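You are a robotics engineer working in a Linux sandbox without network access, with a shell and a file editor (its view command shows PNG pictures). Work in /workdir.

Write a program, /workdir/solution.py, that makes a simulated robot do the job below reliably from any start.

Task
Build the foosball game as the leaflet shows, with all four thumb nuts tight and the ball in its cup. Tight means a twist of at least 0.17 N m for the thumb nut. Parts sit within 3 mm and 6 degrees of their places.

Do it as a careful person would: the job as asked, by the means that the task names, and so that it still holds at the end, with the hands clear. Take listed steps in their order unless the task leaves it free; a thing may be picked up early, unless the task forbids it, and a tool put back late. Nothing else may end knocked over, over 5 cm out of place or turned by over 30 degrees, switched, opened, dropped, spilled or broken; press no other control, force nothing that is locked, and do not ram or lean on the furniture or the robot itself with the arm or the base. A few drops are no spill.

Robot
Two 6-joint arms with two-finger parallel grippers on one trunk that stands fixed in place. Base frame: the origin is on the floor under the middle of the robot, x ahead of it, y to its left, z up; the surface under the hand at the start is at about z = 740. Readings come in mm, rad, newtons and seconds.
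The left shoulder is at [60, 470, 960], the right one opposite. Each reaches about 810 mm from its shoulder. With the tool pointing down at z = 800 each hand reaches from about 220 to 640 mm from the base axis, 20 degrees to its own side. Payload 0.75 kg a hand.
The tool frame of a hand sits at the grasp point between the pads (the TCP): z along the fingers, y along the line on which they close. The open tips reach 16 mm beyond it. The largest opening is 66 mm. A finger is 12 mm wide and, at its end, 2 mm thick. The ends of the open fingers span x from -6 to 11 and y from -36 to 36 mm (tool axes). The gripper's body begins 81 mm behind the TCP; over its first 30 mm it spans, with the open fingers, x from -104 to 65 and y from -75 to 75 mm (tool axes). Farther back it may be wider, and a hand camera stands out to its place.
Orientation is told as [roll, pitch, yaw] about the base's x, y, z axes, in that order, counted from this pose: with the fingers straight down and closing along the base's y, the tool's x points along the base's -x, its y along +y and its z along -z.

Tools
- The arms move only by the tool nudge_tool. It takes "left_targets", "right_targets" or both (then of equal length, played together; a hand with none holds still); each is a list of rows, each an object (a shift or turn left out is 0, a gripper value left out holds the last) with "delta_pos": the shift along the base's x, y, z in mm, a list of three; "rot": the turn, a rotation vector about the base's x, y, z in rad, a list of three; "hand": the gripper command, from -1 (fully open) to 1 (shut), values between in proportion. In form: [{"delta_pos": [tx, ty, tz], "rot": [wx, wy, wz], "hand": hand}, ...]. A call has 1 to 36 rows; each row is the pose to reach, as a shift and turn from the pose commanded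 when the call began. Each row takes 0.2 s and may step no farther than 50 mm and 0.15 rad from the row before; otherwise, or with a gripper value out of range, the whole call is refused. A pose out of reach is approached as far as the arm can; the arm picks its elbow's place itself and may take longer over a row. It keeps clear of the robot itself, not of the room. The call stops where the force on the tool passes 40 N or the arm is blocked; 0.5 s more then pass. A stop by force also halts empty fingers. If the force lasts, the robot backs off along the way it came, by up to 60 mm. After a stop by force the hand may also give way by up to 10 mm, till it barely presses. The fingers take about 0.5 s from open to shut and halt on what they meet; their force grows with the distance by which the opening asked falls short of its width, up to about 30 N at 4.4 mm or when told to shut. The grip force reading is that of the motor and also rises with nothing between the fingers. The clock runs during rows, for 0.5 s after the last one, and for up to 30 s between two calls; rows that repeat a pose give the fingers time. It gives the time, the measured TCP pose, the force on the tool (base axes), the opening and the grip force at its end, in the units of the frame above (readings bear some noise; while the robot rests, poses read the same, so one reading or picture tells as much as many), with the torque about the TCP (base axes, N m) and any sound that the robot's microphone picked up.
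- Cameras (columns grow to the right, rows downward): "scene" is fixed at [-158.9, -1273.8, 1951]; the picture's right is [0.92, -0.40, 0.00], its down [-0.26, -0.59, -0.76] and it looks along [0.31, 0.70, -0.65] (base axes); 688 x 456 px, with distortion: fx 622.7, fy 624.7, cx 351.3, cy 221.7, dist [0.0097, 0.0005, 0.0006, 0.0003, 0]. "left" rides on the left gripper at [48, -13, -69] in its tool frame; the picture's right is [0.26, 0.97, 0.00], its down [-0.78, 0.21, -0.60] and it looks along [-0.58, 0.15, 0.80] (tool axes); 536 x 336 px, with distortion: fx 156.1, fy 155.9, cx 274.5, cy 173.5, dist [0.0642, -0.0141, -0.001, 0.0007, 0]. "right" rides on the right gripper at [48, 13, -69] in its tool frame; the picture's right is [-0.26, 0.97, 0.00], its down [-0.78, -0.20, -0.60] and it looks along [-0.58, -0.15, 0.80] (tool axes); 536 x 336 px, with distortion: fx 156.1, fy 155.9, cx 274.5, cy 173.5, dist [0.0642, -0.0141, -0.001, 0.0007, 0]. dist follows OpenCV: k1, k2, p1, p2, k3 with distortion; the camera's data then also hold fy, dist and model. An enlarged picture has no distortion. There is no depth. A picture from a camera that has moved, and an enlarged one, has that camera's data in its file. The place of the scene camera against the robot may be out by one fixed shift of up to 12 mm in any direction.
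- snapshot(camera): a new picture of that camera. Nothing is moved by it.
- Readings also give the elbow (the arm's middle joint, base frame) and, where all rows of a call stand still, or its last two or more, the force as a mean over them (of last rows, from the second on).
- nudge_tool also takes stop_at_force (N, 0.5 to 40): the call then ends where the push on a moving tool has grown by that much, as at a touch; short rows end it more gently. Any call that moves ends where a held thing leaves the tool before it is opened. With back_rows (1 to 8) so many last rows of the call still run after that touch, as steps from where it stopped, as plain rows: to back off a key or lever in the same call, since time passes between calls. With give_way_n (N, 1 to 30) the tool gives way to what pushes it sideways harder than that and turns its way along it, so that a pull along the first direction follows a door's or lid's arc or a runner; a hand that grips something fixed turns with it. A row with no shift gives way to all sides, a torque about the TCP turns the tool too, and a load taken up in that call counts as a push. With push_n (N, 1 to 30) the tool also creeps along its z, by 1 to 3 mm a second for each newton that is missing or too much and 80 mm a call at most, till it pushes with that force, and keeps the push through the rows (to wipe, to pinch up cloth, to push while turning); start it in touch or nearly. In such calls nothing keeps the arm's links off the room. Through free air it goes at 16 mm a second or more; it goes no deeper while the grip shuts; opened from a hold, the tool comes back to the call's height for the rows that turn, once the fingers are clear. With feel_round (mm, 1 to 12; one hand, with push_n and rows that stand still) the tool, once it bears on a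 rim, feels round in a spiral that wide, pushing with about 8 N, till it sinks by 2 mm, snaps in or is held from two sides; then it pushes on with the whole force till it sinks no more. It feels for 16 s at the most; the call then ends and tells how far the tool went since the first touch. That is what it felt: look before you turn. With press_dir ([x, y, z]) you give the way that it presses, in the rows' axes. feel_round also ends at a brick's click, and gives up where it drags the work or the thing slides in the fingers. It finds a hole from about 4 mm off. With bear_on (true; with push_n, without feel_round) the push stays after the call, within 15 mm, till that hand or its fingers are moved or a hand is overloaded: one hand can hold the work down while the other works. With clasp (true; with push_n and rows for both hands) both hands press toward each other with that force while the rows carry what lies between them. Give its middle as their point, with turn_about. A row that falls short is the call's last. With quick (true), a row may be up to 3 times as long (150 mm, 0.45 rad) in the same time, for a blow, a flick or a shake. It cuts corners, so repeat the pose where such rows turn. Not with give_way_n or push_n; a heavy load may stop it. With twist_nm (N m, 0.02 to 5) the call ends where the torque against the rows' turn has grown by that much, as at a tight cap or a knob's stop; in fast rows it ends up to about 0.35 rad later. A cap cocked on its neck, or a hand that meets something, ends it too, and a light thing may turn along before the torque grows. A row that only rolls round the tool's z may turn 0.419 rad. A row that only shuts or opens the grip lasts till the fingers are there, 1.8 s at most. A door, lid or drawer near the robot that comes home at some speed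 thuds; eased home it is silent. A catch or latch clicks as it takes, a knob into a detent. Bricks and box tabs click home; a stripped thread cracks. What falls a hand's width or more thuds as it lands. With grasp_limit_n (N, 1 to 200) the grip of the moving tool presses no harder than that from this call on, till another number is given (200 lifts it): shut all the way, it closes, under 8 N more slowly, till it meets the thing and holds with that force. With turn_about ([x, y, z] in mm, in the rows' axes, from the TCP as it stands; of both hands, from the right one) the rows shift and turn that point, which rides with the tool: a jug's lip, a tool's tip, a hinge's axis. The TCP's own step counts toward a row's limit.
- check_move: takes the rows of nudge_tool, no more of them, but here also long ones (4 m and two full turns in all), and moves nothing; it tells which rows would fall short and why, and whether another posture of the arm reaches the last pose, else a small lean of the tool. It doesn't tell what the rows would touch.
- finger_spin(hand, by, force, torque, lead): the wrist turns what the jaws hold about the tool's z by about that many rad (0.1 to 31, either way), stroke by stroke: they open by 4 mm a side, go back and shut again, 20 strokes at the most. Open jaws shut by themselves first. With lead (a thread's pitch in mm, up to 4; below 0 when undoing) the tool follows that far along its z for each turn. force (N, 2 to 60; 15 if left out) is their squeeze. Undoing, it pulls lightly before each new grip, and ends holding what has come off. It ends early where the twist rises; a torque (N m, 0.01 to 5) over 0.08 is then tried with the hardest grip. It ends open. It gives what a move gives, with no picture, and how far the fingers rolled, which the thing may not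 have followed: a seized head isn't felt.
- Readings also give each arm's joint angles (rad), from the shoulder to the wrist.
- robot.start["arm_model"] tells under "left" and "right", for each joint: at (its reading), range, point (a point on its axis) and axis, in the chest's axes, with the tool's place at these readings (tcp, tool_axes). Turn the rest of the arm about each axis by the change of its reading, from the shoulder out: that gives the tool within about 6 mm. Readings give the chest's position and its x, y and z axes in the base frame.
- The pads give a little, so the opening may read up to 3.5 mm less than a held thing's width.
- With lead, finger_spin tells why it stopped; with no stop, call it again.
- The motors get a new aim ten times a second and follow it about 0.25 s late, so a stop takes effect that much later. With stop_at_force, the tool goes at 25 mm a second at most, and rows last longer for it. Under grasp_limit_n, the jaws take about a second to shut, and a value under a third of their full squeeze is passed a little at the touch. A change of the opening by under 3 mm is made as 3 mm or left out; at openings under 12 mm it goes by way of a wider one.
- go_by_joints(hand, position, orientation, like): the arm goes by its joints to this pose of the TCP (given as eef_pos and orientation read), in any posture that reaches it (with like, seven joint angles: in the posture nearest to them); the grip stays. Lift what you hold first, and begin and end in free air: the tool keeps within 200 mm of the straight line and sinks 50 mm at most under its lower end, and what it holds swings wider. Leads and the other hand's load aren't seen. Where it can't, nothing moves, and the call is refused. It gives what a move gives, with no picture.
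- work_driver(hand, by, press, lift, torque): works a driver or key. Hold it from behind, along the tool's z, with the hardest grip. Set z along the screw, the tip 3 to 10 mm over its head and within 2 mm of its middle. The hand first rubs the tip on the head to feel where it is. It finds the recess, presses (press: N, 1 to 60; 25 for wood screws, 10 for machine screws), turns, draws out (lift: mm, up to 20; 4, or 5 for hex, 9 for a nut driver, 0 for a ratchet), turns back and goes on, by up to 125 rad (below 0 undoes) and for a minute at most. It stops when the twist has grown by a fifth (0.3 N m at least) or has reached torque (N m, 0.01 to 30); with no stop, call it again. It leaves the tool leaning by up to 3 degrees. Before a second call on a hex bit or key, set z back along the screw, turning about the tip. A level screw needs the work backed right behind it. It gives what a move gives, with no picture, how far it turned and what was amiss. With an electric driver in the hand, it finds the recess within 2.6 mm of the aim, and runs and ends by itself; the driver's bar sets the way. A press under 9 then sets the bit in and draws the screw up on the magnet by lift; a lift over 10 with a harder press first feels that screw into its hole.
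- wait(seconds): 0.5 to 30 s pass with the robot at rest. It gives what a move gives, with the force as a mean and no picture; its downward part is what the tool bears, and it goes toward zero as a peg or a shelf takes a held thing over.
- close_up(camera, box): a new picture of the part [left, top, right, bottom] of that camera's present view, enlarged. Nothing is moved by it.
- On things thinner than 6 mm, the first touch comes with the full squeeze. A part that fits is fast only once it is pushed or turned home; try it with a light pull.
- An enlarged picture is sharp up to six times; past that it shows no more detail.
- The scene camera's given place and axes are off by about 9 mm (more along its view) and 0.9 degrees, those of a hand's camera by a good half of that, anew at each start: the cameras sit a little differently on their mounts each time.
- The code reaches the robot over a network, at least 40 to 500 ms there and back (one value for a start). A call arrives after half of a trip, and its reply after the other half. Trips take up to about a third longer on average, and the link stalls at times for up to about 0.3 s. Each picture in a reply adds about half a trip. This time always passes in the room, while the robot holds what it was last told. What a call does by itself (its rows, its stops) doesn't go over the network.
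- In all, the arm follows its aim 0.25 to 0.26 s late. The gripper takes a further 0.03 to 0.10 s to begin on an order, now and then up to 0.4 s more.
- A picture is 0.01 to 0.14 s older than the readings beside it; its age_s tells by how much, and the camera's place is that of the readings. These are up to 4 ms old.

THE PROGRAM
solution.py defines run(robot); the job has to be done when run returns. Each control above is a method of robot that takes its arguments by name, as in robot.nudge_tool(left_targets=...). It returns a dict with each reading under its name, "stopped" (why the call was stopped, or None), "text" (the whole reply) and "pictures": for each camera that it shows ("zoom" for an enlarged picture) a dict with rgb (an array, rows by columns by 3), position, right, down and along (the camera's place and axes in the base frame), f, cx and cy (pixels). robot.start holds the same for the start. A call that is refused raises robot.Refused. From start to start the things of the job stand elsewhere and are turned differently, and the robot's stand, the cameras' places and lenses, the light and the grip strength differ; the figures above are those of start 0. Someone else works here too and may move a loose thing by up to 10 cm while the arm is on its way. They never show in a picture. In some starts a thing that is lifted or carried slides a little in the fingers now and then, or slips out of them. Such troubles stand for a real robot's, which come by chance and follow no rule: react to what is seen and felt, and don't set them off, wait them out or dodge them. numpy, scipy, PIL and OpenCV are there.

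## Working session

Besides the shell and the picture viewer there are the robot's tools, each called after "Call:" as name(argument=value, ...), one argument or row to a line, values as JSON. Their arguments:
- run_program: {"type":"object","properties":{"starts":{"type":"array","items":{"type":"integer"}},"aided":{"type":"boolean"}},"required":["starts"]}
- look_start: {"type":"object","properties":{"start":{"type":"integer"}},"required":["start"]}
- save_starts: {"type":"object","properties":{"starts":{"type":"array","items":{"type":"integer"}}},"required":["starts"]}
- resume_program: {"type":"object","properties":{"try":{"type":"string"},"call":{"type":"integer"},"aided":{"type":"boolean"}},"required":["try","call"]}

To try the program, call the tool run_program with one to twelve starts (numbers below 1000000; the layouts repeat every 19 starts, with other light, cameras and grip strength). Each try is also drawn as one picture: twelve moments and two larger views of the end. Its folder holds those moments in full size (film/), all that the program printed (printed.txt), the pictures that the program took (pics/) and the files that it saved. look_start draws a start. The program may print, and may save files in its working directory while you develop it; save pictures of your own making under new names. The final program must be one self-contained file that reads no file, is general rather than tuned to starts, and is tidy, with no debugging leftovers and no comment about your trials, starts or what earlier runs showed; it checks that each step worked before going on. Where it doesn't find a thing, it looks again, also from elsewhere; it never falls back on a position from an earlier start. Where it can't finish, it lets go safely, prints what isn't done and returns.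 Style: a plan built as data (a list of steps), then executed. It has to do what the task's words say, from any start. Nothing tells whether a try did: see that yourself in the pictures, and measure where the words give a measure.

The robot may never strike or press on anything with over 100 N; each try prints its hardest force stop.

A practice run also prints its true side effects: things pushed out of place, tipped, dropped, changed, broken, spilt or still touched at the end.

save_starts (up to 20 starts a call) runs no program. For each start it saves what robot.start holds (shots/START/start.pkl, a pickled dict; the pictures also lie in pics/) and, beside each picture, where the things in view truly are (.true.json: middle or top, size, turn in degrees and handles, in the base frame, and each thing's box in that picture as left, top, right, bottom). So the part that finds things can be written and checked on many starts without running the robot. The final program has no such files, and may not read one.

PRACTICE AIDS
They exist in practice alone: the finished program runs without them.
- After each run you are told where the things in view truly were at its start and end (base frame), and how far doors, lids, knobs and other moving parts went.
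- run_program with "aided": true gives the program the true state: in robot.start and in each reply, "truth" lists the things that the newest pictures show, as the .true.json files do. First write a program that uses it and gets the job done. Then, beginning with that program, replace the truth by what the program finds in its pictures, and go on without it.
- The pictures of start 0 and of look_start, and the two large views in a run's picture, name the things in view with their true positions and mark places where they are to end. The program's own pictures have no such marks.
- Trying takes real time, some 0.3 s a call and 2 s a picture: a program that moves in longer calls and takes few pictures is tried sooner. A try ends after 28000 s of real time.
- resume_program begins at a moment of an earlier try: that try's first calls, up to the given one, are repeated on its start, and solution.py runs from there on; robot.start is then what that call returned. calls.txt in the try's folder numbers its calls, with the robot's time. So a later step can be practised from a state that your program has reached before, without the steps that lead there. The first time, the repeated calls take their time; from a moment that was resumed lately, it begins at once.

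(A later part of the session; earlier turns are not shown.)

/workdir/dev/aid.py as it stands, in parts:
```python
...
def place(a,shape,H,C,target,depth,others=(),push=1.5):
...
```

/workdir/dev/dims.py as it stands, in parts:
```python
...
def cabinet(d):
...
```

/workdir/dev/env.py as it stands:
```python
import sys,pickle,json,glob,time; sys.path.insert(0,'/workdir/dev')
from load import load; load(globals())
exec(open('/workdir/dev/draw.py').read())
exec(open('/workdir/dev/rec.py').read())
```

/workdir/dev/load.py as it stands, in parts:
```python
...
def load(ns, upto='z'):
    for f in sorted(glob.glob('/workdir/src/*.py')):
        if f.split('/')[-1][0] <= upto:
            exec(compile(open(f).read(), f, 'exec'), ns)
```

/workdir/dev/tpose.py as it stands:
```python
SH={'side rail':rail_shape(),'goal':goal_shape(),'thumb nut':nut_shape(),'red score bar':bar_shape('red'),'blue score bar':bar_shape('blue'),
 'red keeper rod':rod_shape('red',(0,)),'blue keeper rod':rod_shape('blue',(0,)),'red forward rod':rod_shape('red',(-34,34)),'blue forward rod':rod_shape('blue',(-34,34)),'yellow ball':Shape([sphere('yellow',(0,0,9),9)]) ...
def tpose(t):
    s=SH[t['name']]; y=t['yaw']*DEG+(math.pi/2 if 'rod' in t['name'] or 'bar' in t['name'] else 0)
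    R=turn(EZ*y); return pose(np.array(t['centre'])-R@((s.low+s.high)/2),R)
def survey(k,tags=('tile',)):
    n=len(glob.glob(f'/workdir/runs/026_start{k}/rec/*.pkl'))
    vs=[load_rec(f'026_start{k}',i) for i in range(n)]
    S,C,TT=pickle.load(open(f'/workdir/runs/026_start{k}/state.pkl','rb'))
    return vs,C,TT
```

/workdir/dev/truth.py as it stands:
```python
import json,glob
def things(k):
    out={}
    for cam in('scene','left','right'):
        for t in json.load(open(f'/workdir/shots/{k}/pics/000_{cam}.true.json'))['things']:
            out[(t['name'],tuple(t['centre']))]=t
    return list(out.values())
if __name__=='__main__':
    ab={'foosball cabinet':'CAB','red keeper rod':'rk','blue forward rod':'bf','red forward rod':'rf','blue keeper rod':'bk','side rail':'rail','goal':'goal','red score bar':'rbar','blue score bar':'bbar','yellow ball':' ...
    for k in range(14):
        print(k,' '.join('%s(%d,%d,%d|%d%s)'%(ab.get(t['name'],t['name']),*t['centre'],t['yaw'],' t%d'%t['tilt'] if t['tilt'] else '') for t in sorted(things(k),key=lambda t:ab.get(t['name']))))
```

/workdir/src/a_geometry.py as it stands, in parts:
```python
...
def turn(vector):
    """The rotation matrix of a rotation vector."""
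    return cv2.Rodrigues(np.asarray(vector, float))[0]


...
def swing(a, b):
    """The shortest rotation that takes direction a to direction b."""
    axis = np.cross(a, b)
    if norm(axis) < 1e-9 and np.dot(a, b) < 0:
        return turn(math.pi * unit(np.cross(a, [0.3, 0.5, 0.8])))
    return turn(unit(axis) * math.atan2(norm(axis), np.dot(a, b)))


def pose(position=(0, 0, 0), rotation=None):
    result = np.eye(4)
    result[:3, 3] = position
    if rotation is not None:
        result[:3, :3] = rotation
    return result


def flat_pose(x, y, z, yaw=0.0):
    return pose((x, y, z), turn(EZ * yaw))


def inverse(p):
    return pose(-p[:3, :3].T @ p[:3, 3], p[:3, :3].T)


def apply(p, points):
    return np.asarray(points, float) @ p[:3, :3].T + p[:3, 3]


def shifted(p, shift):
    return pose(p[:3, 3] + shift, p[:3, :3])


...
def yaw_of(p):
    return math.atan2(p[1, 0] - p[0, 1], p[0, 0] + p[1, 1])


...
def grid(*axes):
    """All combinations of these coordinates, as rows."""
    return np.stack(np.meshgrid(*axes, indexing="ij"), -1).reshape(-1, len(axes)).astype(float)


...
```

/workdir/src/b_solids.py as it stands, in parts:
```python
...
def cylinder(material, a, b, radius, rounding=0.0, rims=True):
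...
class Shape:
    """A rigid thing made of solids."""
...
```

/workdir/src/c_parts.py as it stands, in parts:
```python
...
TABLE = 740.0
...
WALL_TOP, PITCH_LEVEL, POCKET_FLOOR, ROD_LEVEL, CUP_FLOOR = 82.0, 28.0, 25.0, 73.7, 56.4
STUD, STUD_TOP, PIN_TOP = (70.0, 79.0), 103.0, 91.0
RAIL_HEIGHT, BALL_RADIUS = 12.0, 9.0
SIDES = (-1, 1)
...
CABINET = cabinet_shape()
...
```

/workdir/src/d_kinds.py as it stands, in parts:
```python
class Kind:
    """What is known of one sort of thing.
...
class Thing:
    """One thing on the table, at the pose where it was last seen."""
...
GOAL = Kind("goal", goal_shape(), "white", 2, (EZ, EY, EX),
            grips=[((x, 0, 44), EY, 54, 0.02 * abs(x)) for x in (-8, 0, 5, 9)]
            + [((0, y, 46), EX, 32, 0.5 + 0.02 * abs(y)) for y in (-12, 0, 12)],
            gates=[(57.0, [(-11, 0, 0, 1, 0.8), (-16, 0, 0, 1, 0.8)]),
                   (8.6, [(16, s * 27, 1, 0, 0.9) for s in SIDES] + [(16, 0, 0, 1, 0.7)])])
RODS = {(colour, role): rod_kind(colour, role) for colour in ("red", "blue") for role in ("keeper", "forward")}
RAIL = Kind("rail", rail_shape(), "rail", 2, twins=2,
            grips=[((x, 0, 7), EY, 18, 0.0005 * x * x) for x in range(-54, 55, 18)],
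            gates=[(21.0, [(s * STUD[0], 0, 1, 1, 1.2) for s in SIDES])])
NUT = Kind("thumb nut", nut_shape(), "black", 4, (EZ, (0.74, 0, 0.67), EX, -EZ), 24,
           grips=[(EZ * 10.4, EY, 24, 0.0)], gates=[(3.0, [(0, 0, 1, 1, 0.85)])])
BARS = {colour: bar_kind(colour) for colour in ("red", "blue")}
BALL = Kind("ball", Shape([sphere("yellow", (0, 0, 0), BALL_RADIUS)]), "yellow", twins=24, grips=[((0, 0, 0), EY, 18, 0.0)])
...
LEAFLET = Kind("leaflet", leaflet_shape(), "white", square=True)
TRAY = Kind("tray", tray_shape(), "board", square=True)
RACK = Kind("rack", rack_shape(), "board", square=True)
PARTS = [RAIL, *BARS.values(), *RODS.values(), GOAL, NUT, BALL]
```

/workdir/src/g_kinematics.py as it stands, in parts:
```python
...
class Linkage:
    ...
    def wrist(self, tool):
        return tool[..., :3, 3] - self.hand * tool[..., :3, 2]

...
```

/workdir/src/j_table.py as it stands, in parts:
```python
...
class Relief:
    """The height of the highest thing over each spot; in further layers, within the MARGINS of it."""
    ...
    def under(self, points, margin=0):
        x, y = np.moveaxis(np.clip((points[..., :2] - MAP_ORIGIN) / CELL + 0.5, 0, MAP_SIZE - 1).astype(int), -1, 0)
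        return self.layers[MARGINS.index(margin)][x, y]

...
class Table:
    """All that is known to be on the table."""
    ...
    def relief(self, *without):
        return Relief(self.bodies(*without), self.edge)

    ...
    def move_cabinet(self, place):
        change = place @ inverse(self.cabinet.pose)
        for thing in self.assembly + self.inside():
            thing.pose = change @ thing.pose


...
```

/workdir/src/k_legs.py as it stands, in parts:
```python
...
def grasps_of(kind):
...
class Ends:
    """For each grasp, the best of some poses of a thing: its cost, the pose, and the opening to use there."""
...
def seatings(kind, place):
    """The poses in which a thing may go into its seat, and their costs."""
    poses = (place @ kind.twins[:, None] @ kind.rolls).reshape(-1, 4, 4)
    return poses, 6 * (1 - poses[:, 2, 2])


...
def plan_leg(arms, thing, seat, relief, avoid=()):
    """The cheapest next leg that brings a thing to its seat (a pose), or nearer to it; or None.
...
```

```bash
cd /workdir; cat >> src/d_kinds.py <<'E'
PIN = Kind("pin", Shape([cylinder("steel", EZ * -9, EZ * 0, 2.8)]), "steel", twins=24, grips=[(EZ * -2.5, EY, 5.5, 0.0)])
PINS = np.array([(s * x, t * y, z) for x, y, z in ((*STUD, STUD_TOP), (141, 43, PIN_TOP)) for s in SIDES for t in SIDES])


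# ---------------------------------------------------------------- the plan

class Step:
    """Puts a thing in its seat, given in the cabinet's frame. Steps of one stage may go in any order.

    The thing is let go `above` its seat; a screwed thing is then turned down and tightened.
    """

    def __init__(self, stage, title, kind, seat, above=0.0, screwed=False):
        self.stage, self.title, self.kind, self.screwed = stage, title, kind, screwed
        self.seat = flat_pose(*seat[:3], seat[3] * DEG)
        self.release = shifted(self.seat, EZ * above)


PLAN = [
    Step(1, "goal at the red end", GOAL, (-151.8, 0, POCKET_FLOOR, 180)),
    Step(1, "goal at the blue end", GOAL, (151.8, 0, POCKET_FLOOR, 0)),
    Step(2, "red keeper rod", RODS["red", "keeper"], (-105, 0, ROD_LEVEL, 90)),
    Step(2, "red forward rod", RODS["red", "forward"], (35, 0, ROD_LEVEL, 90)),
    Step(3, "blue keeper rod", RODS["blue", "keeper"], (105, 0, ROD_LEVEL, -90)),
    Step(3, "blue forward rod", RODS["blue", "forward"], (-35, 0, ROD_LEVEL, -90)),
    Step(4, "rail on the cup's side", RAIL, (0, -STUD[1], WALL_TOP, 0)),
    Step(4, "rail on the plain side", RAIL, (0, STUD[1], WALL_TOP, 0)),
    Step(5, "nut at the red end, cup's side", NUT, (-STUD[0], -STUD[1], RAIL_TOP, 0), above=6.0, screwed=True),
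    Step(5, "nut at the blue end, cup's side", NUT, (STUD[0], -STUD[1], RAIL_TOP, 0), above=6.0, screwed=True),
    Step(5, "nut at the red end, plain side", NUT, (-STUD[0], STUD[1], RAIL_TOP, 0), above=6.0, screwed=True),
    Step(5, "nut at the blue end, plain side", NUT, (STUD[0], STUD[1], RAIL_TOP, 0), above=6.0, screwed=True),
    Step(6, "red score bar", BARS["red"], (-141, 0, WALL_TOP, 90)),
    Step(6, "blue score bar", BARS["blue"], (141, 0, WALL_TOP, 90)),
    Step(7, "ball in its cup", BALL, (0, -98.3, CUP_FLOOR + BALL_RADIUS, 0), above=5.0),
]
E
sed -i 's/^RAIL_HEIGHT, BALL_RADIUS = 12.0, 9.0/RAIL_HEIGHT, RAIL_TOP, BALL_RADIUS = 12.0, 94.0, 9.0/' src/c_parts.py
cat > src/l_station.py <<'E'


# ---------------------------------------------------------------- where the cabinet should stand
#
# The arms don't reach every seat where the cabinet first stands, so a hand draws it by a stud or pin.
# A station is the cabinet's centre, as a complex number, and its yaw.

TOW_STEP, TOW_REACH, TOW_RADIUS = 15.0, 655.0, 150.0
NUT_GRIP = 17.5


def flat(points):
    return points[..., 0] + 1j * points[..., 1]


def station_of(place):
    return np.array([flat(place[:3, 3])]), np.array([yaw_of(place)])


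def towed(centres, yaws, pins, shifts):
    """The stations after pins are drawn by small shifts: the cabinet trails behind them on its feet."""
    levers = pins * np.exp(1j * yaws)
    turned = yaws + (levers.conjugate() * shifts).imag / (TOW_RADIUS ** 2 + np.abs(levers) ** 2)
    return centres + levers + shifts - pins * np.exp(1j * turned), turned


@functools.lru_cache(maxsize=None)
def ways_into(step):
    """The grasps, tool poses in the cabinet's frame and costs with which a step's thing can be seated."""
    frame = flat_pose(500, 0, TABLE)
    there = [(s.kind.shape, frame @ s.seat) for s in PLAN if s.stage <= step.stage and s is not step]
    grasps = grasps_of(step.kind)
    grasp, tools, costs = Ends(None, grasps, *seatings(step.kind, frame @ step.release), Relief([(CABINET, frame)] + there)).all
    good = np.isfinite(costs)
    return grasp[good], inverse(frame) @ tools[good], (costs + grasps.costs[grasp])[good]


class Need:
    """What one piece of work costs at each station. Its options are (arm, wrists in the cabinet's frame, costs)."""

    def __init__(self, options):
        self.options = []
        for arm, wrists, costs in options:
            order = np.argsort(costs)
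            kept = order[np.unique(np.rint(wrists[order, :2] / 22), axis=0, return_index=True)[1]]
            kept = kept[costs[kept] < costs.min() + 7]
            self.options.append((arm.link, wrists[kept], costs[kept]))

    @classmethod
    def to_seat(cls, step, arms, table):
        grasp, tools, costs = ways_into(step)
        kind, options = step.kind, []
        relay = np.full(len(grasps_of(kind).tools), RELAY_COST + (2 if kind.shape.reach < 100 else 7))
        scenes = [(thing.pose @ kind.twins, table.relief(thing)) for thing in table.loose if thing.kind is kind]
        for arm in arms:
            picks = np.min([relay] + [Ends(arm, grasps_of(kind), poses, 0.0, relief).cost for poses, relief in scenes], axis=0)
            options.append((arm, arm.link.wrist(tools) + EZ * 27, costs + picks[grasp]))
        return cls(options)

    @classmethod
    def to_tighten(cls, step, arms):
        return cls([(arm, step.seat[None, :3, 3] + EZ * (NUT_GRIP + arm.link.hand), np.zeros(1)) for arm in arms])

    def cost(self, centres, yaws):
        best = np.full(len(centres), np.inf)
        for link, wrists, costs in self.options:
            across = np.abs(centres[:, None] + np.exp(1j * yaws)[:, None] * flat(wrists) - flat(link.shoulder))
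            spare = link.longest - np.hypot(across, TABLE + wrists[:, 2] - link.shoulder[2])
            best = np.minimum(best, (costs + np.interp(spare, (-400, -3, 3, 18), (100, 25, 1.2, 0))).min(1))
        return best


class Hazards:
    """What it costs that the cabinet, with its rods, comes near other things or near the table's edge."""

    SIDE = np.r_[np.linspace(-147, 147, 25) + 85j, 147 + 1j * np.linspace(-85, 85, 14), 174 + 1j * np.linspace(-33, 33, 6),
                 160 + 33j, 160 - 33j]
    FOOT = np.array([147 + 85j, 122 + 85j, 147 + 60j, 122 + 60j])
    OUTLINES = ((5, np.r_[FOOT, -FOOT, FOOT.conj(), -FOOT.conj()]), (13, np.r_[SIDE, -SIDE]), (50, np.array([-10, 10]) - 112j),
                (63, flat(grid((-105, 35), (-160, -140, -120))) * np.array([[1], [-1]])))

    def __init__(self, table):
        heights = table.relief(*table.assembly, *table.inside()).layers[0]
        self.edge, self.maps = table.edge, []
        for level, _ in self.OUTLINES:
            clear = (heights < TABLE + level).astype(np.uint8)
            outside, inside = (CELL * cv2.distanceTransform(mask, cv2.DIST_L2, 5) for mask in (clear, 1 - clear))
            self.maps.append(5 * np.exp(-outside / 4) + inside)

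    def cost(self, centres, yaws):
        turns, worst = np.exp(1j * yaws)[:, None], []
        for (_, outline), prices in zip(self.OUTLINES, self.maps):
            cells = (centres[:, None] + turns * outline.ravel() - flat(MAP_ORIGIN)) / CELL + (0.5 + 0.5j)
            worst.append(prices[cells.real.astype(int).clip(0, MAP_SIZE[0] - 1), cells.imag.astype(int).clip(0, MAP_SIZE[1] - 1)].max(1))
        foot = centres.real - 134.5 * np.abs(np.cos(yaws)) - 72.5 * np.abs(np.sin(yaws))
        return np.max(worst, axis=0) + np.interp(foot - self.edge, (-100, 0, 8, 20), (200, 5, 0.6, 0))


def plan_tow(table, arms, needs, towing=False, held=None):
    """The first pull (pin, shift) of the best series of pulls, or None if the cabinet best stays.

    The first of the needs has to be met; for the others it could be moved again. `held` is a pin in the hand.
    """
    def burden(centres, yaws):
        later = [np.interp(need.cost(centres, yaws), (0, 7, 25, 100), (0, 7, 8, 16)) for need in needs[1:]]
        return 2 * needs[0].cost(centres, yaws) + sum(later) + 2 * hazards.cost(centres, yaws)

    hazards = Hazards(table)
    tops = apply(table.cabinet.pose, PINS)
    free = np.nonzero(table.relief().under(tops) < tops[:, 2] + 1)[0]
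    moves = [(pin, TOW_STEP * np.exp(1j * heading * DEG)) for pin in free for heading in range(0, 360, 30)]
    centres, yaws = station_of(table.cabinet.pose)
    spent, firsts, seen = np.array([0.0 if towing else 3.0]), None, {}
    best = burden(centres, yaws)[0] - 0.3, None
    for _ in range(10 if moves else 0):
        pins, shifts = (np.tile(column, len(centres)) for column in zip(*moves))
        centres, yaws, spent = (np.repeat(v, len(moves)) for v in (centres, yaws, spent))
        spent = spent + (1.0 if firsts is not None else 1.0 * (pins != held))
        begin, reached = centres + flat(PINS[pins]) * np.exp(1j * yaws), []
        for count in range(1, 7):
            centres, yaws = towed(centres, yaws, flat(PINS[pins]), shifts)
            stretch = np.min([np.maximum(np.abs(begin - flat(arm.link.shoulder)),
                                         np.abs(begin + count * shifts - flat(arm.link.shoulder))) for arm in arms], axis=0)
            spent = spent + 0.1 + hazards.cost(centres, yaws) + np.where(stretch > TOW_REACH, 1e3, 0)
            first = np.c_[pins, count * shifts] if firsts is None else np.repeat(firsts, len(moves), 0)
            reached.append((centres, yaws, spent, first))
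        centres, yaws, spent, firsts = map(np.concatenate, zip(*reached))
        cells = np.rint(np.c_[centres.real / 9, centres.imag / 9, yaws / (4 * DEG)]) @ (1, 1e3, 1e6)
        order = np.argsort(spent)
        order = order[spent[order] < min(best[0], 1e3)]
        kept = np.array([k for k in order[np.unique(cells[order], return_index=True)[1]] if spent[k] < seen.get(cells[k], 1e3)], int)
        if not len(kept):
            break
        seen.update(zip(cells[kept], spent[kept]))
        totals = spent[kept] + burden(centres[kept], yaws[kept])
        kept = kept[np.argsort(totals)[:120]]
        centres, yaws, spent, firsts = centres[kept], yaws[kept], spent[kept], firsts[kept]
        if totals.min() < best[0]:
            best = totals.min(), (int(firsts[0, 0].real), firsts[0, 1])
            record("tow", None, total=best[0], spent=spent[0], goal=(centres[0], yaws[0]))
    return best[1]
E
cat > dev/t_plan.py <<'E'
"""plans the whole job on true layouts, without physics"""
exec(open('/workdir/dev/env.py').read()); exec(open('/workdir/dev/tpose.py').read())
from truth import things
G=[]
def record(tag,v,**k): G.append((tag,k))
KIND={k.name:k for k in PARTS}; KIND['side rail']=RAIL; KIND['yellow ball']=BALL
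BOARDS={0:((398,-331,0),(391,300,0),(656,-58,-3)),1:((448,-279,0),(466,358,-1),(680,38,1)),3:((454,-330,0),(448,302,18),(686,-65,0)),4:((451,-329,0),(442,284,0),(708,4,2)),
 6:((400,-283,0),(382,349,-5),(657,58,-2)),9:((547,-332,0),(561,319,2),(806,-29,0)),10:((500,-379,0),(491,254,-3),(757,-143,-2)),12:((558,-174,0),(556,478,0),(808,91,0))}
def world(k):
    TT=things(k); c=[t for t in TT if 'cabinet' in t['name']][0]
    T=Table(flat_pose(*c['centre'][:2],740,c['yaw']*DEG)@pose((0,13.4,0)))
    for t in TT:
        if t['name'] not in KIND: continue
        kind=KIND[t['name']]; R=turn(EZ*(t['yaw']*DEG+(math.pi/2 if 'rod' in t['name'] or 'bar' in t['name'] else 0)))
        if kind is NUT and t['tilt']>30: R=R@turn(EY*t['tilt']*DEG)
        P=pose(np.array(t['centre'])-R@kind.shape.middle,R); low=apply(P,kind.shape.corners)[:,2].min()
        T.loose.append(Thing(kind,shifted(P,EZ*max(0,740-low))))
    if k in BOARDS: T.fixtures=[Thing(kind,flat_pose(x,y,740,a*DEG)) for kind,(x,y,a) in zip((TRAY,RACK,LEAFLET),BOARDS[k])]; T.edge=BOARDS[k][0][0]-210
    for _ in range(1):
        base=Relief([f.body for f in T.fixtures])
        for t in T.loose:
            if 'rod' not in t.kind.name and t.kind is not NUT and t.kind is not BALL: t.pose=shifted(t.pose,EZ*max(0,-base.gap(apply(t.pose,t.kind.shape.corners))))
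    class R: start=pickle.load(open(f'/workdir/shots/{k}/start.pkl','rb'))
    return T,[Arm(R,h) for h in('left','right')]
def lean(T): return math.acos(-T[2,2])/DEG
def station(T,arms,needs,log):
    n=0; held=None; rng=np.random.default_rng(1); grips=0
    while n<60:
        G.clear(); pull=plan_tow(T,arms,needs,n>0,held)
        if pull is None: break
        grips+=pull[0]!=held; held=pull[0]; c,y=station_of(T.cabinet.pose); s=pull[1]*min(1,30/abs(pull[1]))
        for _ in range(2): c,y=towed(c,y,flat(PINS[held]),s/2)
        T.move_cabinet(flat_pose(c[0].real,c[0].imag,740,y[0])); n+=1
    if n: log.append('TOW%d/%d>(%d,%d|%d)'%(grips,n,*T.cabinet.pose[:2,3],yaw_of(T.cabinet.pose)/DEG))
if __name__=='__main__':
  for k in map(int,sys.argv[1].split(',')):
    T,arms=world(k); log=['%d (%d,%d|%d)'%(k,*T.cabinet.pose[:2,3],yaw_of(T.cabinet.pose)/DEG)]; waiting=list(PLAN); t0=time.time()
    while waiting:
        needs={s:Need.to_seat(s,arms,T) for s in waiting}; tight={s:Need.to_tighten(s,arms) for s in waiting if s.screwed}
        here=station_of(T.cabinet.pose)
        step=min((s for s in waiting if s.stage==waiting[0].stage),key=lambda s:needs[s].cost(*here)[0]+(tight[s].cost(*here)[0] if s.screwed else 0))
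        first=needs.pop(step); station(T,arms,[first,*needs.values(),*tight.values()],log)
        for n in range(4):
            legs=[plan_leg(arms,t,T.cabinet.pose@step.release,T.relief(t)) for t in T.loose if t.kind is step.kind]; legs=[l for l in legs if l]
            if not legs: log.append('!!NONE '+step.title); leg=None; break
            leg=min(legs,key=lambda l:l.cost); log.append('%s%s%.1f[%d,%d]%s'%(step.kind.name.split()[-1][:4],leg.arm.side[0].upper(),leg.cost,lean(leg.start@leg.grasp),lean(leg.end@leg.grasp),'' if leg.last else '>%d,%d,%d'%tuple(leg.end[:3,3]-EZ*740)))
            leg.thing.pose=leg.end if leg.last else pose(leg.end[:3,3],swing(leg.end[:3,2],EZ)@leg.end[:3,:3])
            if leg.last: break
        t=leg.thing if leg else [t for t in T.loose if t.kind is step.kind][0]
        T.loose.remove(t); t.pose=T.cabinet.pose@step.seat; T.seated[step]=t
        if step.screwed:
            first=tight.pop(step); station(T,arms,[first,*needs.values(),*tight.values()],log); log.append('t%.1f'%first.cost(*station_of(T.cabinet.pose))[0])
        waiting.remove(step)
    print(' '.join(log),'cpu%d'%(time.time()-t0),flush=True)
E
export OMP_NUM_THREADS=1; timeout 550 python3 dev/t_plan.py 0,1 & timeout 550 python3 dev/t_plan.py 9,10; wait
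```

```text
0 (446,-19|-179) TOW2/5>(360,-98|-176) goalR0.6[8,9] goalR0.7[8,9] rodL0.8[9,17] rodL1.7[23,23] rodL0.8[8,9] rodL1.5[18,23] railR0.6[8,9] !!NONE rail on the plain side nutR0.0[0,0] t0.0 nutR0.1[0,0] t0.0 nutR0.8[8,9] t0.0 nutR2.1[22,27] t0.9 barR0.3[0,0] barR0.5[8,9] ballR3.9[8,9] cpu41Traceback (most recent call last):
  File "/workdir/dev/t_plan.py", line 44, in <module>
    legs=[plan_leg(arms,t,T.cabinet.pose@step.release,T.relief(t)) for t in T.loose if t.kind is step.kind]; legs=[l for l in legs if l]
          ~~~~~~~~^^^^^^^^^^^^^^^^^^^^^^^^^^^^^^^^^^^^^^^^^^^^^^^^
  File "/workdir/src/k_legs.py", line 135, in plan_leg
    poses, costs = leanings(kind, rest, righting)
                   ~~~~~~~~^^^^^^^^^^^^^^^^^^^^^^
  File "/workdir/src/k_legs.py", line 106, in leanings
    tilts = [np.zeros(3)] + [s * axis * angle * DEG for s in SIDES for axis in (EX, EY) for angle in (12, 24)] * righting
                            ~~~~~~~~~~~~~~~~~~~~~~~~~~~~~~~~~~~~~~~~~~~~~~~~~~~~~~~~~~~~~~~~~~~~~~~~~~~~~~~~~~~^~~~~~~~~~
TypeError: can't multiply sequence by non-int of type 'numpy.bool'
Traceback (most recent call last):
  File "/workdir/dev/t_plan.py", line 44, in <module>
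    legs=[plan_leg(arms,t,T.cabinet.pose@step.release,T.relief(t)) for t in T.loose if t.kind is step.kind]; legs=[l for l in legs if l]
          ~~~~~~~~^^^^^^^^^^^^^^^^^^^^^^^^^^^^^^^^^^^^^^^^^^^^^^^^
  File "/workdir/src/k_legs.py", line 135, in plan_leg
    poses, costs = leanings(kind, rest, righting)
                   ~~~~~~~~^^^^^^^^^^^^^^^^^^^^^^
  File "/workdir/src/k_legs.py", line 106, in leanings
    tilts = [np.zeros(3)] + [s * axis * angle * DEG for s in SIDES for axis in (EX, EY) for angle in (12, 24)] * righting
                            ~~~~~~~~~~~~~~~~~~~~~~~~~~~~~~~~~~~~~~~~~~~~~~~~~~~~~~~~~~~~~~~~~~~~~~~~~~~~~~~~~~~^~~~~~~~~~
TypeError: can't multiply sequence by non-int of type 'numpy.bool'
```

```bash
cd /workdir && wc -l src/*.py dev/*.py
```

```text
   125 src/a_geometry.py
   163 src/b_solids.py
   112 src/c_parts.py
   106 src/d_kinds.py
   224 src/e_vision.py
   207 src/f_finding.py
    67 src/g_kinematics.py
   222 src/h_arm.py
   106 src/i_calibration.py
   147 src/j_table.py
   143 src/k_legs.py
   141 src/l_station.py
    99 dev/aid.py
   173 dev/dims.py
    19 dev/draw.py
     4 dev/env.py
    44 dev/ex.py
     9 dev/fr.py
     6 dev/load.py
    21 dev/mont.py
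     7 dev/ortho.py
     8 dev/rec.py
     8 dev/recs.py
    39 dev/t_find.py
    54 dev/t_plan.py
    10 dev/tpose.py
    11 dev/truth.py
  2275 total
```

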